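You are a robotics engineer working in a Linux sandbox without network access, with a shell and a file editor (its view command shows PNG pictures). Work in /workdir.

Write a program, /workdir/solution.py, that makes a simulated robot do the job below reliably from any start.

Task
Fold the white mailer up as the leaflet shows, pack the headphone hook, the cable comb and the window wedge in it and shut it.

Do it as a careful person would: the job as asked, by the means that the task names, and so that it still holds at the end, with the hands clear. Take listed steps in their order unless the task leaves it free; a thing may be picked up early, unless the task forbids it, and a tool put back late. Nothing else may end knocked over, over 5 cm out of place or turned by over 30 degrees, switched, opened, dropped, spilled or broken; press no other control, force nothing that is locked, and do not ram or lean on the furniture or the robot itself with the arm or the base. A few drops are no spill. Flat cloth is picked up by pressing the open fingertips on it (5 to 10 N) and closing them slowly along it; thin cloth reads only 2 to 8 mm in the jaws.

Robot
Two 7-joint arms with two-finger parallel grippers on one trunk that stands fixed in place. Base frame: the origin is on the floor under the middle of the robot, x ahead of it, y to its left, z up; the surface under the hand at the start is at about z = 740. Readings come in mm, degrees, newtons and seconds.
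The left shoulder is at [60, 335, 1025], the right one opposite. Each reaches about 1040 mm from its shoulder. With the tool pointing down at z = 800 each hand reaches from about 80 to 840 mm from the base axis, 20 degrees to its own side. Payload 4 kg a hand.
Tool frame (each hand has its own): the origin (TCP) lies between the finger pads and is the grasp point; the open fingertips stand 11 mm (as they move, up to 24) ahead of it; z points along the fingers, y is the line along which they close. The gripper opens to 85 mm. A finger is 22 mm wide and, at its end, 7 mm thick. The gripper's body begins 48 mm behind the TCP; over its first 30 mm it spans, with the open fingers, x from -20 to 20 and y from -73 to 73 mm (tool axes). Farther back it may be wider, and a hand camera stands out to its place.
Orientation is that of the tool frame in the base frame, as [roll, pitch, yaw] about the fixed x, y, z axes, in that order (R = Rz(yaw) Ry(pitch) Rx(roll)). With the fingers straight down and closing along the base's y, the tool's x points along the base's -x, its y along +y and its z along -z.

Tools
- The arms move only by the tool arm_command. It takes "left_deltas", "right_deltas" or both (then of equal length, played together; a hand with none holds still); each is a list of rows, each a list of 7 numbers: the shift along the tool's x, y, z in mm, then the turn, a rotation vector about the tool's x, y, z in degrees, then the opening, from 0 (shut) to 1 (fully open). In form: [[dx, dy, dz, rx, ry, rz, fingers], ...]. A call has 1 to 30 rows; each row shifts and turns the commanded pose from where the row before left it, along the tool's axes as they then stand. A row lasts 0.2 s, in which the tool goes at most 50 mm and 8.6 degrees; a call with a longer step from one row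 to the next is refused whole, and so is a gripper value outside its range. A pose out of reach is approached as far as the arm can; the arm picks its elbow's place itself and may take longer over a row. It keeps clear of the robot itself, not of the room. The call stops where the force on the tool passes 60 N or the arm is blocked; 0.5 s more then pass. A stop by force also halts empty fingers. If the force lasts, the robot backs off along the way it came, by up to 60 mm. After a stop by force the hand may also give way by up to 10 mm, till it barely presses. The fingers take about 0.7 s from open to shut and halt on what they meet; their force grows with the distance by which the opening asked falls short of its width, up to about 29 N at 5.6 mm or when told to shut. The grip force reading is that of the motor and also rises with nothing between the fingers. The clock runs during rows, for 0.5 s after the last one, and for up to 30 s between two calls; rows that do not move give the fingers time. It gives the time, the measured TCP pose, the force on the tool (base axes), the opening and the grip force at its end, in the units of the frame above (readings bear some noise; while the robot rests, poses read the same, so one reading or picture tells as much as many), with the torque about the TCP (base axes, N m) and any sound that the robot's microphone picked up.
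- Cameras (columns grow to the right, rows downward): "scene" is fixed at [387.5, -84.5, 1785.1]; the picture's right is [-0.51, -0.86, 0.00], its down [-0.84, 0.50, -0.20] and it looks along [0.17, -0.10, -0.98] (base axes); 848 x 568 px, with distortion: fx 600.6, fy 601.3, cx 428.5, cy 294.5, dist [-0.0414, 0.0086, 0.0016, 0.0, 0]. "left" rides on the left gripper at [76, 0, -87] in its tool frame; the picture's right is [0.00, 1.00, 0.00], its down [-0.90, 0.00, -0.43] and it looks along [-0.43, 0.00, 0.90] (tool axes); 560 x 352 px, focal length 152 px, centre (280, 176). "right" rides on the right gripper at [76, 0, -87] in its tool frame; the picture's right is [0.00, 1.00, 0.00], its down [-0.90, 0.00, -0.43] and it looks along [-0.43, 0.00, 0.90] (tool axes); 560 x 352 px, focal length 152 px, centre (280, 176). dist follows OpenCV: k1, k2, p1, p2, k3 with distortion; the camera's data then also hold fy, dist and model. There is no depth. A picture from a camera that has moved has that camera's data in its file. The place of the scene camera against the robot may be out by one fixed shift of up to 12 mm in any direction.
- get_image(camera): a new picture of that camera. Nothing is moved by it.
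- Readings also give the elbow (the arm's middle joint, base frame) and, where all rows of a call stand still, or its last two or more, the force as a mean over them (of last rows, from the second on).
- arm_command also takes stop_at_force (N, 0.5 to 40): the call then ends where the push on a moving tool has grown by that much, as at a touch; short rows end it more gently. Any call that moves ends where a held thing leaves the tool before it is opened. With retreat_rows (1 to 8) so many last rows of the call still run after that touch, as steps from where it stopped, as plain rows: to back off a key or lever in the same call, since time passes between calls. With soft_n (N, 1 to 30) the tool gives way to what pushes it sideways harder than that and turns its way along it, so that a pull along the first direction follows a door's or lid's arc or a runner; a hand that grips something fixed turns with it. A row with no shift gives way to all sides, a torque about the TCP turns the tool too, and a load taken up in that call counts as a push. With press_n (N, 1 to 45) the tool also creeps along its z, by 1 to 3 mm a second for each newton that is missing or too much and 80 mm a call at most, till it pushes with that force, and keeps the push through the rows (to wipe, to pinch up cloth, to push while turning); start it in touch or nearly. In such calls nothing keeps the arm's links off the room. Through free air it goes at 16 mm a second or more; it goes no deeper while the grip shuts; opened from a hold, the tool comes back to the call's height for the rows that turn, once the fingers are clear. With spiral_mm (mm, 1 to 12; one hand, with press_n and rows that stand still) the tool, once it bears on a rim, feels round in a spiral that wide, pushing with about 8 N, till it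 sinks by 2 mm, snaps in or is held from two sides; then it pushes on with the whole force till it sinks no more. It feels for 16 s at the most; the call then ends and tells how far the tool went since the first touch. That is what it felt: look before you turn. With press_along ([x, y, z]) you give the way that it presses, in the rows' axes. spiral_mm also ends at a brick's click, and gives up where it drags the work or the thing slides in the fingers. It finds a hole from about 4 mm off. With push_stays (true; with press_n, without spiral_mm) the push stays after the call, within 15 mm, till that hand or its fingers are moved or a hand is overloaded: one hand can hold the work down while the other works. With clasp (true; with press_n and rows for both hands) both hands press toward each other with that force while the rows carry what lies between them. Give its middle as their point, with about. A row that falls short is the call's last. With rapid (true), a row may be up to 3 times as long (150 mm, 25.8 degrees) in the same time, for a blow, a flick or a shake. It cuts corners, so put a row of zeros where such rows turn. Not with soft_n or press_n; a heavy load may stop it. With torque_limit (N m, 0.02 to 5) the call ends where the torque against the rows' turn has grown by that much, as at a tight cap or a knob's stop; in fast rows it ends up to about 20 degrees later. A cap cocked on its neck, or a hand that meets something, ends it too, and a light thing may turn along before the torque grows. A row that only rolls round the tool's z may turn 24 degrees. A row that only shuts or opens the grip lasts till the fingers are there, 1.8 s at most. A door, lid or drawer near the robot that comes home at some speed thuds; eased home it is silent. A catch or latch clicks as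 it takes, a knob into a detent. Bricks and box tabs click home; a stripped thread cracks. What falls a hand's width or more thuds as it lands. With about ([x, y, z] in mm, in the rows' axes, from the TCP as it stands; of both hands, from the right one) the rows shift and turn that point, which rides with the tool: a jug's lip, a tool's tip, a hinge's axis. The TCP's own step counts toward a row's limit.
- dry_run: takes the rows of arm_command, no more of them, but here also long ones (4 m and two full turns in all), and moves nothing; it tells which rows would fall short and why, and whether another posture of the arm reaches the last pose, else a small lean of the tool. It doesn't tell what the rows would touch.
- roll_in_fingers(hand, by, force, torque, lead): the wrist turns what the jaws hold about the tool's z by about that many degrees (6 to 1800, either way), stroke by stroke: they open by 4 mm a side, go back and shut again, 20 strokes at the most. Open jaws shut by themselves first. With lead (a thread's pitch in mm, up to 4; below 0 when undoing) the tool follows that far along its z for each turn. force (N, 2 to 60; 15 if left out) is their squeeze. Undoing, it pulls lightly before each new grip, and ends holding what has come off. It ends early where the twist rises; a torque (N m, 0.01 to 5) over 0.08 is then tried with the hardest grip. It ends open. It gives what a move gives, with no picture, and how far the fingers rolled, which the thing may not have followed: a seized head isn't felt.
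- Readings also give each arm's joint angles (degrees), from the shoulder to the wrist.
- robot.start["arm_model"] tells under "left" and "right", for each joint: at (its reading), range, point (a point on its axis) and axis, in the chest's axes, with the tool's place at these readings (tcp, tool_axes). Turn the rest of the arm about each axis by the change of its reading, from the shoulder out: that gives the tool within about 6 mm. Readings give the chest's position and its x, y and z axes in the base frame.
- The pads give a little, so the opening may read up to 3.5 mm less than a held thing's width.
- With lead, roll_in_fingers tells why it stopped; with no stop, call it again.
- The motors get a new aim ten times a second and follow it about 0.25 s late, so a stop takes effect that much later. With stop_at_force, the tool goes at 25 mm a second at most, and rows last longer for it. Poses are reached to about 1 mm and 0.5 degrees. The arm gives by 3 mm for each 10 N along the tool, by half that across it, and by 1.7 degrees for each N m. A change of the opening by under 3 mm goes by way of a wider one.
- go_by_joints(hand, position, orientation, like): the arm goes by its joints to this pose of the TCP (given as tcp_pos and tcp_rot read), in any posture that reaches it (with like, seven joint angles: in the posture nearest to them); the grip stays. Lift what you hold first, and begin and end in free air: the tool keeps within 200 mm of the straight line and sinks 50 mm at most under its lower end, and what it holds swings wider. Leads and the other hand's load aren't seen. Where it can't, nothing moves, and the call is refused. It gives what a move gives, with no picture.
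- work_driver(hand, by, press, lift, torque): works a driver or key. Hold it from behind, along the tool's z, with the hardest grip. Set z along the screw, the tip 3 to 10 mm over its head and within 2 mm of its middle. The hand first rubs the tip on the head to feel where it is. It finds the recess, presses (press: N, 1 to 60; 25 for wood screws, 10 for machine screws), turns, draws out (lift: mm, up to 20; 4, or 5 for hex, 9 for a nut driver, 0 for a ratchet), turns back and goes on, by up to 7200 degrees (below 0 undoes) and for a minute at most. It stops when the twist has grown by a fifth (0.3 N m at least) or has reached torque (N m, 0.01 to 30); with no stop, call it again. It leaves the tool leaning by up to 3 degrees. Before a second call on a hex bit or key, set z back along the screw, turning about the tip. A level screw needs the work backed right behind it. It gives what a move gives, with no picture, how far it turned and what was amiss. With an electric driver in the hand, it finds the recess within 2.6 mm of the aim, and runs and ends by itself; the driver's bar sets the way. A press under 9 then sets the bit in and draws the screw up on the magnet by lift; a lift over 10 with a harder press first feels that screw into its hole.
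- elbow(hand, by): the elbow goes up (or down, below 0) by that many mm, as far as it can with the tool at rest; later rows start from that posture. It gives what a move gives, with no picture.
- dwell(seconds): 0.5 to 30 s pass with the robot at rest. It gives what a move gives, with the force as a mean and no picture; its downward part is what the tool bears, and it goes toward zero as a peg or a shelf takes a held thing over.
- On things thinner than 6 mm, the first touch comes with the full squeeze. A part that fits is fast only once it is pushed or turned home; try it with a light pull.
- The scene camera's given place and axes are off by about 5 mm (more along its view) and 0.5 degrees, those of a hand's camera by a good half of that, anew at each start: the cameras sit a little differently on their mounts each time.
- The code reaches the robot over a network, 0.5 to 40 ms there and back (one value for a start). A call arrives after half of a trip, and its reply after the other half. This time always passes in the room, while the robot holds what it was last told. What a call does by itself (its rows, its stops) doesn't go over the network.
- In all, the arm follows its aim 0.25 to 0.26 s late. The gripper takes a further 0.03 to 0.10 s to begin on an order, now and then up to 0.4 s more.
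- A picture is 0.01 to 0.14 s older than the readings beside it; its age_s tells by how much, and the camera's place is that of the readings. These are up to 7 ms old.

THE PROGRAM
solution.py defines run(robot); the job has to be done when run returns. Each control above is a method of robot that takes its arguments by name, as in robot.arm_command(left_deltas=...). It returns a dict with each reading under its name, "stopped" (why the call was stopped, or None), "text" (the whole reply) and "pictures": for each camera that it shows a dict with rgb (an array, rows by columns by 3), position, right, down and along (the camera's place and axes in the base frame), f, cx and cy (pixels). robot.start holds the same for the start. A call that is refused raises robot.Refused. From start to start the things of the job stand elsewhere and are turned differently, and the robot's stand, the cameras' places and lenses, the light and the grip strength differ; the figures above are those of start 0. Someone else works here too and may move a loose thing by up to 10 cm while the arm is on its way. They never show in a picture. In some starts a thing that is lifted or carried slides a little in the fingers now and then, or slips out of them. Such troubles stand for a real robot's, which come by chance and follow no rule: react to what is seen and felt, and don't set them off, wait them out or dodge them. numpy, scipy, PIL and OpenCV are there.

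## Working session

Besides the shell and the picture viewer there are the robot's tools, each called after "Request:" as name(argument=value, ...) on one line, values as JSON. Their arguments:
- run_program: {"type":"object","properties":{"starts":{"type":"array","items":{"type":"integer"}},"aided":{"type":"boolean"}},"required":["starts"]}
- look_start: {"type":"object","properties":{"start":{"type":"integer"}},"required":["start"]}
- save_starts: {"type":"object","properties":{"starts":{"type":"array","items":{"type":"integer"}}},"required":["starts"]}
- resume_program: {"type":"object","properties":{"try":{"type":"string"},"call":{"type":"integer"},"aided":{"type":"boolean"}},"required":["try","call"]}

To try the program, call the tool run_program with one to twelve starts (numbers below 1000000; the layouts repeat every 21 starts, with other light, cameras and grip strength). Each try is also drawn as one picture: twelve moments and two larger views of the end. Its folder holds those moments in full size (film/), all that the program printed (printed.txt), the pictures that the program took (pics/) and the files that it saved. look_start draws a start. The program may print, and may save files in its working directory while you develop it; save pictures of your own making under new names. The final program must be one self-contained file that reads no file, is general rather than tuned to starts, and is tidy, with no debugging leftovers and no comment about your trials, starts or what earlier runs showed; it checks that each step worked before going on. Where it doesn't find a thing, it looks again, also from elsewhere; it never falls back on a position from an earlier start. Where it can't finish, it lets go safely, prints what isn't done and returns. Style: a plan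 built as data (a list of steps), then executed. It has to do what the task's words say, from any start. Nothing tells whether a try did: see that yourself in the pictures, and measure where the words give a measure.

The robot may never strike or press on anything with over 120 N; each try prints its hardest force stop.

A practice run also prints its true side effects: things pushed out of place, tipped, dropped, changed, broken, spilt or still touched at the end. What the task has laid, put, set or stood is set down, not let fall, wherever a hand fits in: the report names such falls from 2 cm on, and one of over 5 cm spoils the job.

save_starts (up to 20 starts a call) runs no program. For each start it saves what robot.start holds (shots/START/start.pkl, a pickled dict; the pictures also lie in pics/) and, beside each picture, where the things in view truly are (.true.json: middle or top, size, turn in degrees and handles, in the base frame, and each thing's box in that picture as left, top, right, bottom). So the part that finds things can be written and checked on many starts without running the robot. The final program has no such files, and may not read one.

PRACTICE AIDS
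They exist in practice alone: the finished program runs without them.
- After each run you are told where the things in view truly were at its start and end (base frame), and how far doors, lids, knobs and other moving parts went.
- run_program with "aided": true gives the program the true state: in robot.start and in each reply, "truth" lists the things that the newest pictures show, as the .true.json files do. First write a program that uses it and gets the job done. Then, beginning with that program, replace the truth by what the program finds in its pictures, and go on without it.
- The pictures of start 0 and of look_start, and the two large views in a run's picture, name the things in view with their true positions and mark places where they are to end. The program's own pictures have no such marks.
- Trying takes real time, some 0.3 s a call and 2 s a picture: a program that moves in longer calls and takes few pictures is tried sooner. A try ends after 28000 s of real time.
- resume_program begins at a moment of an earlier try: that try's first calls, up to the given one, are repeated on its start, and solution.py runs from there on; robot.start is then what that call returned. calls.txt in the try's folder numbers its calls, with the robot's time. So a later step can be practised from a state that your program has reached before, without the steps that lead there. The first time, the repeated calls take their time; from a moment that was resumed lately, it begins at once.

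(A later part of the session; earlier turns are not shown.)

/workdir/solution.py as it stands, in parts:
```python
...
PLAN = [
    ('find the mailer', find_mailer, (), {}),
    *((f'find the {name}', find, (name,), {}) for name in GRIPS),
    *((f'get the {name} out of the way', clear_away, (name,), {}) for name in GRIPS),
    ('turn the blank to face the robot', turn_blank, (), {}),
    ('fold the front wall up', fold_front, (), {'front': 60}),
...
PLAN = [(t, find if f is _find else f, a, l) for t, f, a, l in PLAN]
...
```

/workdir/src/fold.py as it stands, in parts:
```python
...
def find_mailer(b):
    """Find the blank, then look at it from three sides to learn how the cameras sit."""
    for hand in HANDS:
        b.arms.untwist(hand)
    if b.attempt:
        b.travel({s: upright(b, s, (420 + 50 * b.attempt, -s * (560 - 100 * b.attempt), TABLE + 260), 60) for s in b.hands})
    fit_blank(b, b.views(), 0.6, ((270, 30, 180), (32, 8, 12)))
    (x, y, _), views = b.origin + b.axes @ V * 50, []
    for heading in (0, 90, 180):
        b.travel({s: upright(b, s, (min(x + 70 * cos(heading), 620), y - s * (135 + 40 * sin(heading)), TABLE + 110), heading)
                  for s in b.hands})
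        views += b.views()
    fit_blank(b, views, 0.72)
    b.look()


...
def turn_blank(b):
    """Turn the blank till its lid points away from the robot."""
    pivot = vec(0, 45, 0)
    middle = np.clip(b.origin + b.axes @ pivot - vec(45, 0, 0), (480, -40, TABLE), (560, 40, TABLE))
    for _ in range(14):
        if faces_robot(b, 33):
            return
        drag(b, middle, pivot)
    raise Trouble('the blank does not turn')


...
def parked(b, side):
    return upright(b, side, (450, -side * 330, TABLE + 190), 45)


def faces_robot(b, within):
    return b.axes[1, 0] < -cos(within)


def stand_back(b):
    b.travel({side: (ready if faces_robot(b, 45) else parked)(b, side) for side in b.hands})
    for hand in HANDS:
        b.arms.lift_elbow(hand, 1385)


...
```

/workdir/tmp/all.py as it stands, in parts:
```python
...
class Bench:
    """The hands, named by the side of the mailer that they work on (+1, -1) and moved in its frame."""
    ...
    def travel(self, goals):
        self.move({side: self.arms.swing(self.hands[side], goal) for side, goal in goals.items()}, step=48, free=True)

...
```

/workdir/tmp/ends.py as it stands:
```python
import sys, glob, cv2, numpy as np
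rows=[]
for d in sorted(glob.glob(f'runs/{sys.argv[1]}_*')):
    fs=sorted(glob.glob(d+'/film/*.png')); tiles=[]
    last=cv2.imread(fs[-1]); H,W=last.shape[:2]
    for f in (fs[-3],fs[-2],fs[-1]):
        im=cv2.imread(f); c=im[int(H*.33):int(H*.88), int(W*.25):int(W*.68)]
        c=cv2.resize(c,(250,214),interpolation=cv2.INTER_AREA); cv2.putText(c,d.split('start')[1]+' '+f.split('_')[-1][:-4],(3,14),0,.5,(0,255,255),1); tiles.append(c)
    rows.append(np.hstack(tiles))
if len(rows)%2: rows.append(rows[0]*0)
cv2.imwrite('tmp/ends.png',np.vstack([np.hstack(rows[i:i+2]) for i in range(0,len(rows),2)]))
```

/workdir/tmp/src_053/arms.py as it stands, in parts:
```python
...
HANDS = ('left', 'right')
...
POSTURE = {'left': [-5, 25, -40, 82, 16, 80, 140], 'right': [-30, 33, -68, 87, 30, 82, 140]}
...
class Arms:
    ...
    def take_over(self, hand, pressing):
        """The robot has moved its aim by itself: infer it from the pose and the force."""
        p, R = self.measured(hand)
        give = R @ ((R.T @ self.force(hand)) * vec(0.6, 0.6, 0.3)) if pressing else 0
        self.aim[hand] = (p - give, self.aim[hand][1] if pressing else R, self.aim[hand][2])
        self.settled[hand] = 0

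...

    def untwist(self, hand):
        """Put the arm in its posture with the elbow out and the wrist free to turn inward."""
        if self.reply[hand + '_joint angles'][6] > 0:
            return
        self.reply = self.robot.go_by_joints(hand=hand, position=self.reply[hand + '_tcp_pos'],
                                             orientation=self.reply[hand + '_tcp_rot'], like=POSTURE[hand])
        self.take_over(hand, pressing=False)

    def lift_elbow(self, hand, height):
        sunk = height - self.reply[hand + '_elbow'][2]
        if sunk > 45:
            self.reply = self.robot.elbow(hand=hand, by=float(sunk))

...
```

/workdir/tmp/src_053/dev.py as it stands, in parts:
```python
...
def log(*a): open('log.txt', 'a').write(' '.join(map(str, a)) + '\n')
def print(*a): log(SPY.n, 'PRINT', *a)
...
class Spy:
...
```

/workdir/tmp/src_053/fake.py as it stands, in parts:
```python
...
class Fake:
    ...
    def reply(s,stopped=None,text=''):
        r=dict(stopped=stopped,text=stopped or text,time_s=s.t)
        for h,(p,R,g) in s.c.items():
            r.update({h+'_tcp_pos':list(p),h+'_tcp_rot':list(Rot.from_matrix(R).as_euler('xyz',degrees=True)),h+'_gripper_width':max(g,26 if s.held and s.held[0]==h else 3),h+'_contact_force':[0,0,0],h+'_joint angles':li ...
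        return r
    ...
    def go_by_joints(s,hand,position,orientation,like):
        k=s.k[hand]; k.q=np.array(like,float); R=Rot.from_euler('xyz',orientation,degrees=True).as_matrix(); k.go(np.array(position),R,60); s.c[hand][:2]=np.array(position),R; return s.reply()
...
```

```bash
cd /workdir/src; python3 - <<'EOF'
s=open('arms.py').read()
old='''    def untwist(self, hand):
        """Put the arm in its posture with the elbow out and the wrist free to turn inward."""
        if self.reply[hand + '_joint angles'][6] > 0:
            return
        self.reply = self.robot.go_by_joints(hand=hand, position=self.reply[hand + '_tcp_pos'],
                                             orientation=self.reply[hand + '_tcp_rot'], like=POSTURE[hand])
        self.take_over(hand, pressing=False)
'''
new='''    def twisted(self, hand):
        return min(self.reply[hand + '_joint angles'][5:]) < 0

    def untwist(self, hand):
        """Put the arm in its posture with the elbow out and the wrist free to turn inward."""
        if self.twisted(hand):
            self.reply = self.robot.go_by_joints(hand=hand, position=self.reply[hand + '_tcp_pos'],
                                                 orientation=self.reply[hand + '_tcp_rot'], like=POSTURE[hand])
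            self.take_over(hand, pressing=False)
'''
assert s.count(old)==1; open('arms.py','w').write(s.replace(old,new))
s=open('fold.py').read()
old='''    for hand in HANDS:
        b.arms.lift_elbow(hand, 1385)
'''
new='''    for side, hand in b.hands.items():
        if b.arms.twisted(hand):
            b.travel({side: parked(b, side)})
            b.arms.untwist(hand)
        b.arms.lift_elbow(hand, 1385)
'''
assert s.count(old)==1; s=s.replace(old,new)
old='''        if faces_robot(b, 33):
            return
'''
new='''        if faces_robot(b, 33):
            return stand_back(b)
'''
assert s.count(old)==1; s=s.replace(old,new); open('fold.py','w').write(s)
EOF
cd ..; python3 - <<'EOF'
import pickle
for i in range(21):
    s=pickle.load(open(f'shots/{i}/start.pkl','rb')); print(i,[int(x) for x in s['left_joint angles'][5:]],[int(x) for x in s['right_joint angles'][5:]],end='; ')
EOF
cat > tmp/flip.py <<'EOF'

def run(robot):
    global SPY
    SPY = Spy(robot); b = SPY.b = Bench(SPY)
    J = lambda t: log(t, *[(np.array(b.arms.reply[h + '_joint angles']), np.array(b.arms.reply[h + '_tcp_pos'])) for h in HANDS])
    try:
        for h in HANDS: b.arms.untwist(h)
        stand_back(b); J('ready')
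        for like in ([-34, 24, -48, 111, -173, -40, -58], [55, 29, 69, 114, 128, -59, -5]):
            for s, h in b.hands.items():
                try:
                    b.arms.reply = SPY.go_by_joints(hand=h, position=b.arms.reply[h + '_tcp_pos'], orientation=b.arms.reply[h + '_tcp_rot'], like=like); b.arms.take_over(h, False)
                except robot.Refused as e: log('refused', str(e)[:150])
            J('flipped')
            try: stand_back(b)
            except (Trouble, robot.Refused) as e: log('trouble', str(e)[:200])
            J('after'); stand_back(b); J('again')
    except Exception: log(SPY.n, 'Error', traceback.format_exc()[-900:])
EOF
./mk.sh /workdir/tmp/flip.py
```

```text
0 [78, 141] [84, -135]; 1 [82, 134] [76, 141]; 2 [82, 147] [87, 138]; 3 [80, 139] [84, 137]; 4 [80, 145] [79, 138]; 5 [82, 143] [78, -149]; 6 [93, 144] [79, 149]; 7 [82, 145] [88, 141]; 8 [75, 151] [79, 139]; 9 [81, 140] [86, 137]; 10 [83, 139] [85, -145]; 11 [82, 137] [83, 133]; 12 [75, 141] [81, -142]; 13 [79, 153] [73, 140]; 14 [82, 148] [83, 150]; 15 [79, 144] [85, 135]; 16 [78, 140] [73, 142]; 17 [79, 148] [87, 138]; 18 [75, 152] [84, 141]; 19 [79, 148] [82, 143]; 20 [81, 135] [84, 143]; 
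```

Request:
run_program(starts=[9], aided=true)

```text
start 9: the program ran to its end; ended at 92 s after 17 calls; force stops 0; side effects: none; picture: runs/055_start9/film.png
truly, at the start (base frame, mm): white mailer middle [506.0, 53.0, 741.0], turned -90.0 degrees; headphone hook middle [598.0, -248.0, 748.0], turned 156.0 degrees; white mailer inside top [510.0, 53.0, 743.0], turned -90.0 degrees; cable comb middle [725.0, 258.0, 748.0], turned -5.0 degrees; window wedge middle [635.0, -130.0, 748.0], turned 28.0 degrees; white mailer left front ear middle [419.0, 168.0, 741.0], turned to -0.0 degrees (shut 90.0, open 0.0); white mailer right inner wall middle [507.0, -141.0, 741.0], turned to 0.0 degrees (shut 90.0, open 0.0); white mailer left outer wall middle [505.0, 178.0, 741.0], turned to -0.0 degrees (shut 90.0, open 0.0); white mailer front wall middle [418.0, 53.0, 741.0], turned to 0.0 degrees (shut 90.0, open 0.0); white mailer left wall top middle [505.0, 213.0, 741.0], turned to 0.0 degrees (shut 90.0, open 0.0); white mailer right wall top middle [507.0, -107.0, 741.0], turned to 0.0 degrees (shut 90.0, open 0.0); white mailer left inner wall middle [505.0, 247.0, 741.0], turned to 0.0 degrees (shut 90.0, open 0.0); white mailer right outer wall middle [507.0, -72.0, 741.0], turned to -0.0 degrees (shut 90.0, open 0.0); white mailer left back ear middle [592.0, 169.0, 741.0], turned to 0.0 degrees (shut 90.0, open 0.0); white mailer right front ear middle [420.0, -62.0, 741.0], turned to -0.0 degrees (shut 90.0, open 0.0); white mailer back wall middle [594.0, 54.0, 741.0], turned to -0.0 degrees (shut 90.0, open 0.0)
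truly, at the end (base frame, mm): white mailer middle [506.0, 53.0, 741.0], turned -90.0 degrees; headphone hook middle [598.0, -248.0, 748.0], turned 156.0 degrees; white mailer inside top [510.0, 53.0, 743.0], turned -90.0 degrees; cable comb middle [725.0, 258.0, 748.0], turned -5.0 degrees; window wedge middle [635.0, -130.0, 748.0], turned 28.0 degrees; white mailer left wall top middle [505.0, 213.0, 741.0], turned to 0.0 degrees (shut 90.0, open 0.0); white mailer left inner wall middle [505.0, 247.0, 741.0], turned to 0.0 degrees (shut 90.0, open 0.0); white mailer left outer wall middle [505.0, 178.0, 741.0], turned to -0.0 degrees (shut 90.0, open 0.0); white mailer left front ear middle [419.0, 168.0, 741.0], turned to -0.0 degrees (shut 90.0, open 0.0); white mailer right inner wall middle [507.0, -141.0, 741.0], turned to 0.0 degrees (shut 90.0, open 0.0); white mailer right wall top middle [507.0, -107.0, 741.0], turned to 0.0 degrees (shut 90.0, open 0.0); white mailer left back ear middle [592.0, 169.0, 741.0], turned to 0.0 degrees (shut 90.0, open 0.0); white mailer right outer wall middle [507.0, -72.0, 741.0], turned to -0.0 degrees (shut 90.0, open 0.0); white mailer right front ear middle [420.0, -62.0, 741.0], turned to -0.0 degrees (shut 90.0, open 0.0); white mailer front wall middle [418.0, 53.0, 741.0], turned to 0.0 degrees (shut 90.0, open 0.0); white mailer right back ear middle [593.0, -61.0, 741.0], turned to 0.0 degrees (shut 90.0, open 0.0)
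truly, parts that move: white mailer left front ear turns from 90 (shut) to 0 (open) degrees: -0 at the start, -0 to -0 on the way, -0 at the end; white mailer right inner wall turns from 90 (shut) to 0 (open) degrees: 0 at the start, 0 to 0 on the way, 0 at the end; white mailer left outer wall turns from 90 (shut) to 0 (open) degrees: -0 at the start, -0 to -0 on the way, -0 at the end; white mailer front wall turns from 90 (shut) to 0 (open) degrees: 0 at the start, 0 to 0 on the way, 0 at the end; white mailer left wall top turns from 90 (shut) to 0 (open) degrees: 0 at the start, 0 to 0 on the way, 0 at the end; white mailer right wall top turns from 90 (shut) to 0 (open) degrees: 0 at the start, 0 to 0 on the way, 0 at the end; white mailer left inner wall turns from 90 (shut) to 0 (open) degrees: 0 at the start, 0 to 0 on the way, 0 at the end; white mailer right outer wall turns from 90 (shut) to 0 (open) degrees: -0 at the start, -0 to -0 on the way, -0 at the end
```

```bash
cd /workdir; sed -E 's/array//g; s/\. / /g; s/ +/ /g' runs/055_start9/log.txt | grep -vE "^[0-9]+ " | cut -c1-210
```

```text
ready (([-24.2, 21.2, -36.7, 111.5, -1.4, 38.8, 127.8]), ([477 , 222.5, 933.7])) (([-41.4, 33.2, -66.8, 110.2, 27.8, 43.8, 100.2]), ([ 478.7, -222.3, 933.9]))
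flipped (([ -32.1, 24.2, -48.5, 111.5, -171.8, -38.8, -61.5]), ([476.9, 222.2, 934.2])) (([ -30.4, 24.2, -46.8, 110.5, -172.3, -39.9, -61 ]), ([ 479 , -222.1, 934.1]))
after (([-25 , 20.6, -32.6, 105.2, 12.9, 57.5, 121.9]), ([449.3, 330.5, 944.2])) (([-33.1, 23.7, -44 , 105.1, 19.1, 58.5, 116.6]), ([ 450.3, -334 , 941.1]))
again (([-26 , 21.8, -40.3, 111.1, 2 , 39.4, 124.3]), ([476 , 220 , 935.6])) (([-33.1, 25.1, -50.8, 111 , 10.7, 40.1, 115.9]), ([ 475 , -221.4, 934.3]))
flipped (([ 52.6, 26.9, 66.8, 113.9, 129.6, -58.4, -4.3]), ([476.2, 220.8, 935.3])) (([ 52 , 26.6, 65.7, 113.8, 130.4, -58.1, -5.1]), ([ 475.5, -221.2, 934.4]))
after (([-25.4, 21.2, -33.7, 105.5, 14.1, 57.1, 121.2]), ([449.8, 330.6, 940.5])) (([-30.7, 23.5, -41 , 105.2, 17.7, 57.6, 116.8]), ([ 451.4, -330.3, 937.5]))
again (([-27.2, 22.4, -41.4, 111 , 2.7, 39.4, 123.6]), ([477.7, 223 , 934.2])) (([-31.7, 24.7, -48.6, 110.8, 8.8, 39.8, 118.2]), ([ 477.5, -220.8, 933.9]))
```

```bash
cd /workdir; python3 - <<'EOF'
s=open('src/geo.py').read()
if not s.startswith('"""'):
    open('src/geo.py','w').write('"""Fold the mailer, pack three things in it and shut it. The steps are listed in PLAN, near the end."""\n'+s)
EOF
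./mk.sh final; cp solution.py tmp/solution_056.py; rm -rf tmp/src_056; cp -r src tmp/src_056; grep -nE "peek|truth|pickle|open\(|SPY|log\(" solution.py; python3 -m pyflakes solution.py 2>/dev/null; awk 'length>135' solution.py | wc -l; wc -l solution.py; head -8 solution.py
```

```text
1
1600 solution.py
"""Fold the mailer, pack three things in it and shut it. The steps are listed in PLAN, near the end."""
import re

import numpy as np
import cv2
from scipy.ndimage import map_coordinates
from scipy.spatial.transform import Rotation as Rot
```

Request:
run_program(starts=[210,211,212,213,216,217,218,221,222,224,225,226])

```text
start 210: the program ran to its end; ended at 660 s after 462 calls; force stops 0; side effects: none; picture: runs/056_start210/film.png
truly, at the start (base frame, mm): white mailer middle [510.0, -74.0, 741.0], turned -65.0 degrees; headphone hook middle [498.0, -472.0, 748.0], turned -146.0 degrees; white mailer inside top [514.0, -73.0, 743.0], turned -65.0 degrees; cable comb middle [618.0, 187.0, 748.0], turned 54.0 degrees; window wedge middle [799.0, -292.0, 748.0], turned -115.0 degrees; white mailer left back ear middle [540.0, 66.0, 741.0], turned to 0.0 degrees (shut 90.0, open 0.0); white mailer left inner wall middle [428.0, 102.0, 741.0], turned to 0.0 degrees (shut 90.0, open 0.0); white mailer left wall top middle [443.0, 70.0, 741.0], turned to 0.0 degrees (shut 90.0, open 0.0); white mailer left lid wing middle [624.0, 95.0, 741.0], turned to 0.0 degrees (shut 90.0, open 0.0); white mailer left outer wall middle [458.0, 39.0, 741.0], turned to -0.0 degrees (shut 90.0, open 0.0); white mailer right inner wall middle [592.0, -250.0, 741.0], turned to 0.0 degrees (shut 90.0, open 0.0); white mailer back wall middle [590.0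, -37.0, 741.0], turned to -0.0 degrees (shut 90.0, open 0.0); white mailer lid middle [668.0, -1.0, 741.0], turned to -0.0 degrees (shut 90.0, open 0.0); white mailer left front ear middle [383.0, -7.0, 741.0], turned to -0.0 degrees (shut 90.0, open 0.0); white mailer right wall top middle [578.0, -219.0, 741.0], turned to 0.0 degrees (shut 90.0, open 0.0); white mailer right front ear middle [480.0, -215.0, 741.0], turned to -0.0 degrees (shut 90.0, open 0.0)
truly, at the end (base frame, mm): white mailer middle [575.0, -7.0, 741.0], turned -89.0 degrees; white mailer left wall top middle [573.0, 83.0, 804.0], turned to 92.8 degrees (shut 90.0, open 0.0); white mailer right wall top middle [577.0, -97.0, 804.0], turned to 91.5 degrees (shut 90.0, open 0.0); white mailer left outer wall middle [573.0, 87.0, 773.0], turned to 89.6 degrees (shut 90.0, open 0.0); white mailer right outer wall middle [577.0, -100.0, 773.0], turned to 89.6 degrees (shut 90.0, open 0.0); white mailer left inner wall middle [574.0, 80.0, 773.0], turned to 86.6 degrees (shut 90.0, open 0.0); white mailer right inner wall middle [577.0, -93.0, 773.0], turned to 87.9 degrees (shut 90.0, open 0.0); white mailer right lid wing middle [578.0, -87.0, 779.0], turned to 95.4 degrees (shut 90.0, open 0.0); white mailer lid middle [576.0, -7.0, 803.0], turned to 91.2 degrees (shut 90.0, open 0.0); white mailer front wall middle [517.0, -8.0, 773.0], turned to 87.7 degrees (shut 90.0, open 0.0); white mailer tuck flap middle [521.0, -8.0, 772.0], turned to 88.3 degrees (shut 90.0, open 0.0); white mailer back wall middle [631.0, -6.0, 773.0], turned to 90.9 degrees (shut 90.0, open 0.0)
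truly, parts that move: white mailer left back ear turns from 90 (shut) to 0 (open) degrees: 0 at the start, -34.1 to 156.6 on the way, 89.5 at the end; white mailer left inner wall turns from 90 (shut) to 0 (open) degrees: 0 at the start, 0 to 109.5 on the way, 86.6 at the end; white mailer left wall top turns from 90 (shut) to 0 (open) degrees: 0 at the start, -1.3 to 98.4 on the way, 92.8 at the end; white mailer left lid wing turns from 90 (shut) to 0 (open) degrees: 0 at the start, 0 to 172 on the way, 99.2 at the end; white mailer left outer wall turns from 90 (shut) to 0 (open) degrees: -0 at the start, -0.1 to 90.4 on the way, 89.6 at the end; white mailer right inner wall turns from 90 (shut) to 0 (open) degrees: 0 at the start, 0 to 122.1 on the way, 87.9 at the end; white mailer back wall turns from 90 (shut) to 0 (open) degrees: -0 at the start, -0.1 to 149.8 on the way, 90.9 at the end; white mailer lid turns from 90 (shut) to 0 (open) degrees: -0 at the start, -6.4 to 91.2 on the way, 91.2 at the end
The mailer is folded, packed and shut.

start 211: the program ran to its end; ended at 562 s after 398 calls; force stops 0; side effects: none; picture: runs/056_start211/film.png
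truly, at the start (base frame, mm): white mailer middle [551.0, 77.0, 741.0], turned -78.0 degrees; headphone hook middle [447.0, -199.0, 748.0], turned 17.0 degrees; white mailer inside top [555.0, 78.0, 743.0], turned -78.0 degrees; cable comb middle [655.0, 297.0, 748.0], turned -34.0 degrees; window wedge middle [651.0, -187.0, 748.0], turned 119.0 degrees; white mailer left outer wall middle [525.0, 200.0, 741.0], turned to -0.0 degrees (shut 90.0, open 0.0); white mailer left wall top middle [518.0, 234.0, 741.0], turned to 0.0 degrees (shut 90.0, open 0.0); white mailer left front ear middle [443.0, 172.0, 741.0], turned to -0.0 degrees (shut 90.0, open 0.0); white mailer left inner wall middle [511.0, 267.0, 741.0], turned to 0.0 degrees (shut 90.0, open 0.0); white mailer left back ear middle [612.0, 208.0, 741.0], turned to 0.0 degrees (shut 90.0, open 0.0); white mailer right inner wall middle [592.0, -113.0, 741.0], turned to 0.0 degrees (shut 90.0, open 0.0); white mailer right wall top middle [585.0, -79.0, 741.0], turned to 0.0 degrees (shut 90.0, open 0.0); white mailer right front ear middle [491.0, -53.0, 741.0], turned to -0.0 degrees (shut 90.0, open 0.0); white mailer front wall middle [466.0, 59.0, 741.0], turned to 0.0 degrees (shut 90.0, open 0.0); white mailer right outer wall middle [578.0, -45.0, 741.0], turned to -0.0 degrees (shut 90.0, open 0.0); white mailer back wall middle [638.0, 96.0, 741.0], turned to -0.0 degrees (shut 90.0, open 0.0)
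truly, at the end (base frame, mm): white mailer middle [568.0, 9.0, 741.0], turned -92.0 degrees; headphone hook middle [554.0, -389.0, 748.0], turned 0.0 degrees; white mailer inside top [572.0, 9.0, 743.0], turned -92.0 degrees; cable comb middle [678.0, 391.0, 748.0], turned 179.0 degrees; window wedge middle [670.0, -397.0, 748.0], turned -170.0 degrees; white mailer left inner wall middle [574.0, 175.0, 811.0], turned to 1.1 degrees (shut 90.0, open 0.0); white mailer right inner wall middle [563.0, -109.0, 820.0], turned to 74.1 degrees (shut 90.0, open 0.0); white mailer left wall top middle [573.0, 151.0, 787.0], turned to 1.0 degrees (shut 90.0, open 0.0); white mailer right lid wing middle [627.0, -98.0, 860.0], turned to 11.2 degrees (shut 90.0, open 0.0); white mailer left lid wing middle [639.0, 112.0, 859.0], turned to 0.7 degrees (shut 90.0, open 0.0); white mailer right front ear middle [527.0, -80.0, 775.0], turned to 89.0 degrees (shut 90.0, open 0.0); white mailer left front ear middle [534.0, 100.0, 775.0], turned to 90.4 degrees (shut 90.0, open 0.0); white mailer right outer wall middle [563.0, -104.0, 766.0], turned to 50.9 degrees (shut 90.0, open 0.0); white mailer left outer wall middle [572.0, 126.0, 763.0], turned to 43.0 degrees (shut 90.0, open 0.0); white mailer right back ear middle [599.0, -83.0, 774.0], turned to 87.1 degrees (shut 90.0, open 0.0); white mailer left back ear middle [606.0, 98.0, 774.0], turned to 88.6 degrees (shut 90.0, open 0.0)
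truly, parts that move: white mailer left outer wall turns from 90 (shut) to 0 (open) degrees: -0 at the start, -0.1 to 90.4 on the way, 43 at the end; white mailer left wall top turns from 90 (shut) to 0 (open) degrees: 0 at the start, -1.3 to 7.3 on the way, 1 at the end; white mailer left front ear turns from 90 (shut) to 0 (open) degrees: -0 at the start, -4.7 to 161.8 on the way, 90.4 at the end; white mailer left inner wall turns from 90 (shut) to 0 (open) degrees: 0 at the start, 0 to 6.4 on the way, 1.1 at the end; white mailer left back ear turns from 90 (shut) to 0 (open) degrees: 0 at the start, -29.4 to 156.6 on the way, 88.6 at the end; white mailer right inner wall turns from 90 (shut) to 0 (open) degrees: 0 at the start, 0 to 126.2 on the way, 74.1 at the end; white mailer right wall top turns from 90 (shut) to 0 (open) degrees: 0 at the start, -3.9 to 39.5 on the way, 3 at the end; white mailer right front ear turns from 90 (shut) to 0 (open) degrees: -0 at the start, -4.7 to 160.1 on the way, 89 at the end
raise the right wall and roll it in: the tabs have not clicked
raise the right wall and roll it in: the tabs have not clicked
raise the right wall and roll it in: the tabs have not clicked
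raise the right wall and roll it in: the tabs have not clicked
Not done: raise the right wall and roll it in; roll the left wall in; pack the headphone hook; pack the cable comb; pack the window wedge; fold the tuck flap; fold the right wing; fold the left wing; shut the lid

start 212: the program ran to its end; ended at 730 s after 542 calls; force stops 0; side effects: none; picture: runs/056_start212/film.png
truly, at the start (base frame, mm): white mailer middle [507.0, -36.0, 741.0], turned -88.0 degrees; headphone hook middle [770.0, -282.0, 748.0], turned 11.0 degrees; white mailer inside top [511.0, -36.0, 743.0], turned -88.0 degrees; cable comb middle [653.0, 182.0, 748.0], turned 59.0 degrees; window wedge middle [686.0, -258.0, 748.0], turned -109.0 degrees; white mailer left inner wall middle [500.0, 158.0, 741.0], turned to 0.0 degrees (shut 90.0, open 0.0); white mailer left wall top middle [501.0, 124.0, 741.0], turned to 0.0 degrees (shut 90.0, open 0.0); white mailer right inner wall middle [513.0, -230.0, 741.0], turned to 0.0 degrees (shut 90.0, open 0.0); white mailer left outer wall middle [502.0, 89.0, 741.0], turned to -0.0 degrees (shut 90.0, open 0.0); white mailer right wall top middle [512.0, -196.0, 741.0], turned to 0.0 degrees (shut 90.0, open 0.0); white mailer left back ear middle [589.0, 82.0, 741.0], turned to 0.0 degrees (shut 90.0, open 0.0); white mailer right outer wall middle [511.0, -161.0, 741.0], turned to -0.0 degrees (shut 90.0, open 0.0); white mailer left front ear middle [416.0, 76.0, 741.0], turned to -0.0 degrees (shut 90.0, open 0.0); white mailer right front ear middle [424.0, -154.0, 741.0], turned to -0.0 degrees (shut 90.0, open 0.0); white mailer right back ear middle [597.0, -148.0, 741.0], turned to 0.0 degrees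 (shut 90.0, open 0.0); white mailer left lid wing middle [678.0, 75.0, 741.0], turned to 0.0 degrees (shut 90.0, open 0.0)
truly, at the end (base frame, mm): white mailer middle [564.0, 16.0, 741.0], turned -85.0 degrees; white mailer right wall top middle [572.0, -74.0, 805.0], turned to 87.9 degrees (shut 90.0, open 0.0); white mailer left wall top middle [556.0, 106.0, 805.0], turned to 90.0 degrees (shut 90.0, open 0.0); white mailer right outer wall middle [572.0, -77.0, 773.0], turned to 89.6 degrees (shut 90.0, open 0.0); white mailer right lid wing middle [574.0, -66.0, 780.0], turned to 89.0 degrees (shut 90.0, open 0.0); white mailer left outer wall middle [556.0, 109.0, 773.0], turned to 89.5 degrees (shut 90.0, open 0.0); white mailer right inner wall middle [572.0, -70.0, 774.0], turned to 91.4 degrees (shut 90.0, open 0.0); white mailer left inner wall middle [556.0, 102.0, 774.0], turned to 89.3 degrees (shut 90.0, open 0.0); white mailer lid middle [567.0, 16.0, 804.0], turned to 92.4 degrees (shut 90.0, open 0.0); white mailer tuck flap middle [512.0, 11.0, 775.0], turned to 86.9 degrees (shut 90.0, open 0.0); white mailer front wall middle [507.0, 11.0, 773.0], turned to 89.1 degrees (shut 90.0, open 0.0); white mailer back wall middle [621.0, 21.0, 773.0], turned to 88.5 degrees (shut 90.0, open 0.0)
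truly, parts that move: white mailer left inner wall turns from 90 (shut) to 0 (open) degrees: 0 at the start, 0 to 110.4 on the way, 89.3 at the end; white mailer left wall top turns from 90 (shut) to 0 (open) degrees: 0 at the start, -1.3 to 92.1 on the way, 90 at the end; white mailer right inner wall turns from 90 (shut) to 0 (open) degrees: 0 at the start, 0 to 121.4 on the way, 91.4 at the end; white mailer left outer wall turns from 90 (shut) to 0 (open) degrees: -0 at the start, -0 to 90.4 on the way, 89.5 at the end; white mailer right wall top turns from 90 (shut) to 0 (open) degrees: 0 at the start, 0 to 89.8 on the way, 87.9 at the end; white mailer left back ear turns from 90 (shut) to 0 (open) degrees: 0 at the start, -33.6 to 157.7 on the way, 89.5 at the end; white mailer right outer wall turns from 90 (shut) to 0 (open) degrees: -0 at the start, -0 to 90.4 on the way, 89.6 at the end; white mailer left front ear turns from 90 (shut) to 0 (open) degrees: -0 at the start, -5.7 to 160.3 on the way, 89.5 at the end
get the headphone hook out of the way: the headphone hook has moved
get the cable comb out of the way: the cable comb is not in the fingers
fold the right ears in: the front ear R panel stands at only 2 degrees
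The mailer is folded, packed and shut.

start 213: the program ran to its end; ended at 721 s after 544 calls; force stops 0; side effects: none; picture: runs/056_start213/film.png
truly, at the start (base frame, mm): white mailer middle [442.0, -50.0, 741.0], turned -81.0 degrees; headphone hook middle [517.0, -354.0, 748.0], turned -140.0 degrees; white mailer inside top [446.0, -49.0, 743.0], turned -81.0 degrees; cable comb middle [777.0, 229.0, 748.0], turned 151.0 degrees; window wedge middle [733.0, -222.0, 748.0], turned -152.0 degrees; white mailer left outer wall middle [424.0, 74.0, 741.0], turned to -0.0 degrees (shut 90.0, open 0.0); white mailer left wall top middle [418.0, 108.0, 741.0], turned to 0.0 degrees (shut 90.0, open 0.0); white mailer left back ear middle [511.0, 77.0, 741.0], turned to 0.0 degrees (shut 90.0, open 0.0); white mailer left inner wall middle [413.0, 142.0, 741.0], turned to 0.0 degrees (shut 90.0, open 0.0); white mailer right inner wall middle [472.0, -242.0, 741.0], turned to 0.0 degrees (shut 90.0, open 0.0); white mailer left front ear middle [339.0, 51.0, 741.0], turned to -0.0 degrees (shut 90.0, open 0.0); white mailer right wall top middle [467.0, -208.0, 741.0], turned to 0.0 degrees (shut 90.0, open 0.0); white mailer left lid wing middle [599.0, 80.0, 741.0], turned to 0.0 degrees (shut 90.0, open 0.0); white mailer back wall middle [530.0, -37.0, 741.0], turned to -0.0 degrees (shut 90.0, open 0.0); white mailer right outer wall middle [461.0, -174.0, 741.0], turned to -0.0 degrees (shut 90.0, open 0.0); white mailer right front ear middle [374.0, -177.0, 741.0], turned to -0.0 degrees (shut 90.0, open 0.0)
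truly, at the end (base frame, mm): white mailer middle [575.0, 0.0, 741.0], turned -88.0 degrees; white mailer right wall top middle [578.0, -90.0, 805.0], turned to 89.5 degrees (shut 90.0, open 0.0); white mailer left wall top middle [572.0, 90.0, 804.0], turned to 92.8 degrees (shut 90.0, open 0.0); white mailer right front ear middle [544.0, -91.0, 774.0], turned to 89.5 degrees (shut 90.0, open 0.0); white mailer left front ear middle [538.0, 89.0, 774.0], turned to 89.5 degrees (shut 90.0, open 0.0); white mailer right outer wall middle [578.0, -93.0, 773.0], turned to 89.6 degrees (shut 90.0, open 0.0); white mailer left outer wall middle [572.0, 93.0, 773.0], turned to 89.6 degrees (shut 90.0, open 0.0); white mailer right inner wall middle [578.0, -86.0, 774.0], turned to 89.8 degrees (shut 90.0, open 0.0); white mailer right lid wing middle [579.0, -79.0, 780.0], turned to 97.0 degrees (shut 90.0, open 0.0); white mailer left inner wall middle [572.0, 86.0, 773.0], turned to 86.5 degrees (shut 90.0, open 0.0); white mailer lid middle [576.0, 0.0, 803.0], turned to 91.2 degrees (shut 90.0, open 0.0); white mailer front wall middle [516.0, -2.0, 773.0], turned to 84.8 degrees (shut 90.0, open 0.0); white mailer tuck flap middle [522.0, -2.0, 773.0], turned to 88.2 degrees (shut 90.0, open 0.0); white mailer back wall middle [631.0, 2.0, 773.0], turned to 90.7 degrees (shut 90.0, open 0.0)
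truly, parts that move: white mailer left outer wall turns from 90 (shut) to 0 (open) degrees: -0 at the start, -0.1 to 90.4 on the way, 89.6 at the end; white mailer left wall top turns from 90 (shut) to 0 (open) degrees: 0 at the start, -1.2 to 98.2 on the way, 92.8 at the end; white mailer left back ear turns from 90 (shut) to 0 (open) degrees: 0 at the start, -41 to 155.5 on the way, 89.5 at the end; white mailer left inner wall turns from 90 (shut) to 0 (open) degrees: 0 at the start, 0 to 108.6 on the way, 86.5 at the end; white mailer right inner wall turns from 90 (shut) to 0 (open) degrees: 0 at the start, 0 to 119.2 on the way, 89.8 at the end; white mailer left front ear turns from 90 (shut) to 0 (open) degrees: -0 at the start, -5.1 to 164.8 on the way, 89.5 at the end; white mailer right wall top turns from 90 (shut) to 0 (open) degrees: 0 at the start, 0 to 92.6 on the way, 89.5 at the end; white mailer left lid wing turns from 90 (shut) to 0 (open) degrees: 0 at the start, 0 to 171.6 on the way, 98.8 at the end
get the cable comb out of the way: the cable comb has moved
get the cable comb out of the way: the cable comb has moved
get the cable comb out of the way: the cable comb has moved
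get the cable comb out of the way: the cable comb has moved
get the cable comb out of the way: the cable comb has moved
The mailer is folded, packed and shut.

start 216: the program ran to its end; ended at 667 s after 463 calls; force stops 0; side effects: none; picture: runs/056_start216/film.png
truly, at the start (base frame, mm): white mailer middle [472.0, -72.0, 741.0], turned -72.0 degrees; headphone hook middle [585.0, -369.0, 748.0], turned -111.0 degrees; white mailer inside top [475.0, -71.0, 743.0], turned -72.0 degrees; cable comb middle [480.0, 174.0, 748.0], turned 112.0 degrees; window wedge middle [696.0, -216.0, 748.0], turned 77.0 degrees; white mailer right inner wall middle [533.0, -256.0, 741.0], turned to 0.0 degrees (shut 90.0, open 0.0); white mailer left inner wall middle [411.0, 113.0, 741.0], turned to 0.0 degrees (shut 90.0, open 0.0); white mailer left wall top middle [422.0, 80.0, 741.0], turned to 0.0 degrees (shut 90.0, open 0.0); white mailer left outer wall middle [432.0, 47.0, 741.0], turned to -0.0 degrees (shut 90.0, open 0.0); white mailer left back ear middle [518.0, 64.0, 741.0], turned to 0.0 degrees (shut 90.0, open 0.0); white mailer right wall top middle [522.0, -224.0, 741.0], turned to 0.0 degrees (shut 90.0, open 0.0); white mailer left front ear middle [353.0, 10.0, 741.0], turned to -0.0 degrees (shut 90.0, open 0.0); white mailer right front ear middle [425.0, -208.0, 741.0], turned to -0.0 degrees (shut 90.0, open 0.0); white mailer right outer wall middle [511.0, -191.0, 741.0], turned to -0.0 degrees (shut 90.0, open 0.0); white mailer left lid wing middle [605.0, 83.0, 741.0], turned to 0.0 degrees (shut 90.0, open 0.0); white mailer back wall middle [555.0, -44.0, 741.0], turned to -0.0 degrees (shut 90.0, open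 0.0)
truly, at the end (base frame, mm): white mailer middle [576.0, -8.0, 741.0], turned -88.0 degrees; white mailer right wall top middle [579.0, -98.0, 805.0], turned to 89.2 degrees (shut 90.0, open 0.0); white mailer left wall top middle [573.0, 82.0, 804.0], turned to 92.4 degrees (shut 90.0, open 0.0); white mailer right outer wall middle [579.0, -101.0, 773.0], turned to 89.6 degrees (shut 90.0, open 0.0); white mailer left outer wall middle [573.0, 86.0, 773.0], turned to 89.6 degrees (shut 90.0, open 0.0); white mailer right lid wing middle [579.0, -87.0, 780.0], turned to 95.7 degrees (shut 90.0, open 0.0); white mailer right inner wall middle [579.0, -94.0, 774.0], turned to 90.1 degrees (shut 90.0, open 0.0); white mailer left inner wall middle [573.0, 79.0, 773.0], turned to 86.9 degrees (shut 90.0, open 0.0); white mailer lid middle [576.0, -8.0, 803.0], turned to 90.0 degrees (shut 90.0, open 0.0); white mailer tuck flap middle [522.0, -9.0, 774.0], turned to 89.7 degrees (shut 90.0, open 0.0); white mailer front wall middle [519.0, -10.0, 773.0], turned to 89.1 degrees (shut 90.0, open 0.0); white mailer back wall middle [632.0, -6.0, 773.0], turned to 91.2 degrees (shut 90.0, open 0.0); leaflet middle [870.0, 3.0, 873.0], turned -94.0 degrees
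truly, parts that move: white mailer right inner wall turns from 90 (shut) to 0 (open) degrees: 0 at the start, 0 to 122.6 on the way, 90.1 at the end; white mailer left inner wall turns from 90 (shut) to 0 (open) degrees: 0 at the start, 0 to 109.3 on the way, 86.9 at the end; white mailer left wall top turns from 90 (shut) to 0 (open) degrees: 0 at the start, -1.2 to 98.2 on the way, 92.4 at the end; white mailer left outer wall turns from 90 (shut) to 0 (open) degrees: -0 at the start, -0 to 90.4 on the way, 89.6 at the end; white mailer left back ear turns from 90 (shut) to 0 (open) degrees: 0 at the start, -36.5 to 157.7 on the way, 89.5 at the end; white mailer right wall top turns from 90 (shut) to 0 (open) degrees: 0 at the start, 0 to 91.4 on the way, 89.2 at the end; white mailer left front ear turns from 90 (shut) to 0 (open) degrees: -0 at the start, -4 to 163.1 on the way, 89.5 at the end; white mailer right front ear turns from 90 (shut) to 0 (open) degrees: -0 at the start, -4 to 158.1 on the way, 89.5 at the end
The mailer is folded, packed and shut.

start 217: the program ran to its end; ended at 642 s after 480 calls; force stops 0; side effects: none; picture: runs/056_start217/film.png
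truly, at the start (base frame, mm): white mailer middle [556.0, -2.0, 741.0], turned -102.0 degrees; headphone hook middle [588.0, -302.0, 748.0], turned 16.0 degrees; white mailer inside top [560.0, -3.0, 743.0], turned -102.0 degrees; cable comb middle [584.0, 279.0, 748.0], turned -111.0 degrees; window wedge middle [688.0, -238.0, 748.0], turned -16.0 degrees; white mailer right inner wall middle [516.0, -192.0, 741.0], turned to 0.0 degrees (shut 90.0, open 0.0); white mailer right wall top middle [523.0, -159.0, 741.0], turned to 0.0 degrees (shut 90.0, open 0.0); white mailer right outer wall middle [530.0, -124.0, 741.0], turned to -0.0 degrees (shut 90.0, open 0.0); white mailer right back ear middle [617.0, -132.0, 741.0], turned to 0.0 degrees (shut 90.0, open 0.0); white mailer left front ear middle [495.0, 128.0, 741.0], turned to -0.0 degrees (shut 90.0, open 0.0); white mailer right front ear middle [447.0, -97.0, 741.0], turned to -0.0 degrees (shut 90.0, open 0.0); white mailer front wall middle [470.0, 16.0, 741.0], turned to 0.0 degrees (shut 90.0, open 0.0); white mailer right lid wing middle [705.0, -141.0, 741.0], turned to 0.0 degrees (shut 90.0, open 0.0); white mailer left outer wall middle [582.0, 120.0, 741.0], turned to -0.0 degrees (shut 90.0, open 0.0); white mailer left wall top middle [589.0, 154.0, 741.0], turned to 0.0 degrees (shut 90.0, open 0.0); white mailer left inner wall middle [596.0, 188.0, 741.0], turned to 0.0 degrees (shut 90.0, open 0.0)
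truly, at the end (base frame, mm): white mailer middle [563.0, 6.0, 741.0], turned -89.0 degrees; white mailer right wall top middle [564.0, -85.0, 805.0], turned to 89.7 degrees (shut 90.0, open 0.0); white mailer left wall top middle [561.0, 96.0, 804.0], turned to 92.6 degrees (shut 90.0, open 0.0); white mailer right outer wall middle [564.0, -88.0, 773.0], turned to 89.6 degrees (shut 90.0, open 0.0); white mailer left outer wall middle [561.0, 99.0, 773.0], turned to 89.6 degrees (shut 90.0, open 0.0); white mailer right inner wall middle [564.0, -81.0, 774.0], turned to 89.7 degrees (shut 90.0, open 0.0); white mailer right lid wing middle [566.0, -73.0, 781.0], turned to 98.2 degrees (shut 90.0, open 0.0); white mailer left inner wall middle [561.0, 92.0, 773.0], turned to 86.7 degrees (shut 90.0, open 0.0); white mailer lid middle [565.0, 6.0, 804.0], turned to 91.4 degrees (shut 90.0, open 0.0); white mailer tuck flap middle [510.0, 5.0, 775.0], turned to 88.0 degrees (shut 90.0, open 0.0); white mailer front wall middle [506.0, 5.0, 773.0], turned to 88.9 degrees (shut 90.0, open 0.0); white mailer back wall middle [620.0, 7.0, 773.0], turned to 89.6 degrees (shut 90.0, open 0.0)
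truly, parts that move: white mailer right inner wall turns from 90 (shut) to 0 (open) degrees: 0 at the start, 0 to 122.3 on the way, 89.7 at the end; white mailer right wall top turns from 90 (shut) to 0 (open) degrees: 0 at the start, 0 to 91.9 on the way, 89.7 at the end; white mailer right outer wall turns from 90 (shut) to 0 (open) degrees: -0 at the start, -0.1 to 90.4 on the way, 89.6 at the end; white mailer right back ear turns from 90 (shut) to 0 (open) degrees: 0 at the start, -29.5 to 157.7 on the way, 89.5 at the end; white mailer left front ear turns from 90 (shut) to 0 (open) degrees: -0 at the start, -2.7 to 161.4 on the way, 89.5 at the end; white mailer right front ear turns from 90 (shut) to 0 (open) degrees: -0 at the start, -2.7 to 158 on the way, 89.5 at the end; white mailer front wall turns from 90 (shut) to 0 (open) degrees: 0 at the start, 0 to 135.9 on the way, 88.9 at the end; white mailer right lid wing turns from 90 (shut) to 0 (open) degrees: 0 at the start, 0 to 171.8 on the way, 98.2 at the end
get the cable comb out of the way: the cable comb is not in the fingers
The mailer is folded, packed and shut.

start 218: the program ran to its end; ended at 736 s after 571 calls; force stops 0; side effects: none; picture: runs/056_start218/film.png
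truly, at the start (base frame, mm): white mailer middle [634.0, 8.0, 741.0], turned 74.0 degrees; headphone hook middle [572.0, -291.0, 748.0], turned -46.0 degrees; white mailer inside top [631.0, 9.0, 743.0], turned 74.0 degrees; cable comb middle [572.0, 311.0, 748.0], turned 18.0 degrees; window wedge middle [713.0, -199.0, 748.0], turned 47.0 degrees; white mailer left inner wall middle [580.0, -178.0, 741.0], turned to 0.0 degrees (shut 90.0, open 0.0); white mailer right lid wing middle [496.0, 158.0, 741.0], turned to 0.0 degrees (shut 90.0, open 0.0); white mailer right back ear middle [583.0, 143.0, 741.0], turned to 0.0 degrees (shut 90.0, open 0.0); white mailer left wall top middle [590.0, -145.0, 741.0], turned to 0.0 degrees (shut 90.0, open 0.0); white mailer left back ear middle [519.0, -78.0, 741.0], turned to 0.0 degrees (shut 90.0, open 0.0); white mailer left outer wall middle [599.0, -112.0, 741.0], turned to -0.0 degrees (shut 90.0, open 0.0); white mailer lid middle [467.0, 57.0, 741.0], turned to -0.0 degrees (shut 90.0, open 0.0); white mailer back wall middle [550.0, 33.0, 741.0], turned to -0.0 degrees (shut 90.0, open 0.0); white mailer tuck flap middle [388.0, 80.0, 741.0], turned to -0.0 degrees (shut 90.0, open 0.0); white mailer right outer wall middle [669.0, 128.0, 741.0], turned to -0.0 degrees (shut 90.0, open 0.0); white mailer right wall top middle [679.0, 162.0, 741.0], turned to 0.0 degrees (shut 90.0, open 0.0)
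truly, at the end (base frame, mm): white mailer middle [576.0, 11.0, 741.0], turned -90.0 degrees; white mailer right wall top middle [575.0, -79.0, 805.0], turned to 88.7 degrees (shut 90.0, open 0.0); white mailer left wall top middle [576.0, 101.0, 804.0], turned to 92.7 degrees (shut 90.0, open 0.0); white mailer right outer wall middle [575.0, -83.0, 773.0], turned to 89.6 degrees (shut 90.0, open 0.0); white mailer left outer wall middle [576.0, 105.0, 773.0], turned to 89.6 degrees (shut 90.0, open 0.0); white mailer right inner wall middle [575.0, -75.0, 774.0], turned to 90.7 degrees (shut 90.0, open 0.0); white mailer right lid wing middle [577.0, -68.0, 780.0], turned to 96.5 degrees (shut 90.0, open 0.0); white mailer left inner wall middle [576.0, 97.0, 773.0], turned to 86.6 degrees (shut 90.0, open 0.0); white mailer lid middle [577.0, 11.0, 803.0], turned to 91.6 degrees (shut 90.0, open 0.0); white mailer tuck flap middle [522.0, 11.0, 774.0], turned to 87.9 degrees (shut 90.0, open 0.0); white mailer front wall middle [519.0, 11.0, 773.0], turned to 89.3 degrees (shut 90.0, open 0.0); white mailer back wall middle [632.0, 11.0, 773.0], turned to 90.0 degrees (shut 90.0, open 0.0); leaflet middle [899.0, 162.0, 873.0], turned -73.0 degrees
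truly, parts that move: white mailer left inner wall turns from 90 (shut) to 0 (open) degrees: 0 at the start, 0 to 109.2 on the way, 86.6 at the end; white mailer right lid wing turns from 90 (shut) to 0 (open) degrees: 0 at the start, 0 to 170.3 on the way, 96.5 at the end; white mailer right back ear turns from 90 (shut) to 0 (open) degrees: 0 at the start, -35.2 to 156.7 on the way, 90 at the end; white mailer left wall top turns from 90 (shut) to 0 (open) degrees: 0 at the start, -1.2 to 98.6 on the way, 92.7 at the end; white mailer left back ear turns from 90 (shut) to 0 (open) degrees: 0 at the start, -35.2 to 156 on the way, 89.5 at the end; white mailer left outer wall turns from 90 (shut) to 0 (open) degrees: -0 at the start, -0.1 to 90.4 on the way, 89.6 at the end; white mailer lid turns from 90 (shut) to 0 (open) degrees: -0 at the start, -9.4 to 91.6 on the way, 91.6 at the end; white mailer back wall turns from 90 (shut) to 0 (open) degrees: -0 at the start, -0.2 to 150.1 on the way, 90 at the end
The mailer is folded, packed and shut.

start 221: the program ran to its end; ended at 667 s after 485 calls; force stops 0; side effects: none; picture: runs/056_start221/film.png
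truly, at the start (base frame, mm): white mailer middle [584.0, -64.0, 741.0], turned -64.0 degrees; headphone hook middle [798.0, -350.0, 748.0], turned 21.0 degrees; white mailer inside top [587.0, -62.0, 743.0], turned -64.0 degrees; cable comb middle [782.0, 189.0, 748.0], turned -16.0 degrees; window wedge middle [802.0, -248.0, 748.0], turned 69.0 degrees; white mailer left wall top middle [513.0, 79.0, 741.0], turned to 0.0 degrees (shut 90.0, open 0.0); white mailer left inner wall middle [497.0, 110.0, 741.0], turned to 0.0 degrees (shut 90.0, open 0.0); white mailer left outer wall middle [528.0, 48.0, 741.0], turned to -0.0 degrees (shut 90.0, open 0.0); white mailer left back ear middle [610.0, 78.0, 741.0], turned to 0.0 degrees (shut 90.0, open 0.0); white mailer left front ear middle [455.0, 1.0, 741.0], turned to -0.0 degrees (shut 90.0, open 0.0); white mailer left lid wing middle [693.0, 108.0, 741.0], turned to 0.0 degrees (shut 90.0, open 0.0); white mailer back wall middle [663.0, -25.0, 741.0], turned to -0.0 degrees (shut 90.0, open 0.0); white mailer front wall middle [505.0, -103.0, 741.0], turned to 0.0 degrees (shut 90.0, open 0.0); white mailer right front ear middle [557.0, -205.0, 741.0], turned to -0.0 degrees (shut 90.0, open 0.0); white mailer lid middle [740.0, 14.0, 741.0], turned to -0.0 degrees (shut 90.0, open 0.0); white mailer right wall top middle [655.0, -207.0, 741.0], turned to 0.0 degrees (shut 90.0, open 0.0)
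truly, at the end (base frame, mm): white mailer middle [566.0, -7.0, 741.0], turned -88.0 degrees; white mailer right wall top middle [570.0, -97.0, 805.0], turned to 89.2 degrees (shut 90.0, open 0.0); white mailer left wall top middle [563.0, 84.0, 804.0], turned to 93.2 degrees (shut 90.0, open 0.0); white mailer right outer wall middle [570.0, -100.0, 773.0], turned to 89.6 degrees (shut 90.0, open 0.0); white mailer left outer wall middle [563.0, 87.0, 773.0], turned to 89.6 degrees (shut 90.0, open 0.0); white mailer right lid wing middle [570.0, -86.0, 781.0], turned to 95.3 degrees (shut 90.0, open 0.0); white mailer left lid wing middle [564.0, 73.0, 781.0], turned to 95.2 degrees (shut 90.0, open 0.0); white mailer left inner wall middle [563.0, 80.0, 773.0], turned to 86.1 degrees (shut 90.0, open 0.0); white mailer lid middle [567.0, -7.0, 804.0], turned to 89.4 degrees (shut 90.0, open 0.0); white mailer tuck flap middle [512.0, -9.0, 775.0], turned to 90.3 degrees (shut 90.0, open 0.0); white mailer front wall middle [509.0, -9.0, 773.0], turned to 89.1 degrees (shut 90.0, open 0.0); white mailer back wall middle [622.0, -4.0, 773.0], turned to 91.2 degrees (shut 90.0, open 0.0)
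truly, parts that move: white mailer left wall top turns from 90 (shut) to 0 (open) degrees: 0 at the start, -1.2 to 98.3 on the way, 93.2 at the end; white mailer left inner wall turns from 90 (shut) to 0 (open) degrees: 0 at the start, 0 to 109.5 on the way, 86.1 at the end; white mailer left outer wall turns from 90 (shut) to 0 (open) degrees: -0 at the start, -0 to 90.4 on the way, 89.6 at the end; white mailer left back ear turns from 90 (shut) to 0 (open) degrees: 0 at the start, -34.6 to 155.4 on the way, 89.5 at the end; white mailer left front ear turns from 90 (shut) to 0 (open) degrees: -0 at the start, -2.2 to 163.4 on the way, 89.5 at the end; white mailer left lid wing turns from 90 (shut) to 0 (open) degrees: 0 at the start, 0 to 166.2 on the way, 95.2 at the end; white mailer back wall turns from 90 (shut) to 0 (open) degrees: -0 at the start, -0.2 to 149.9 on the way, 91.2 at the end; white mailer front wall turns from 90 (shut) to 0 (open) degrees: 0 at the start, 0 to 135.6 on the way, 89.1 at the end
fold the front wall up: the move has stopped: stopped in row 1 (left hand): the arm was blocked (arm near the other arm); the commanded pose is now the measured one
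clearing the hands: the move has stopped: stopped in row 1 (left hand): the arm was blocked (arm near the other arm); the commanded pose is now the measured one
pack the headphone hook: the headphone hook has moved
The mailer is folded, packed and shut.

start 222: the program ran to its end; ended at 744 s after 526 calls; force stops 0; side effects: none; picture: runs/056_start222/film.png
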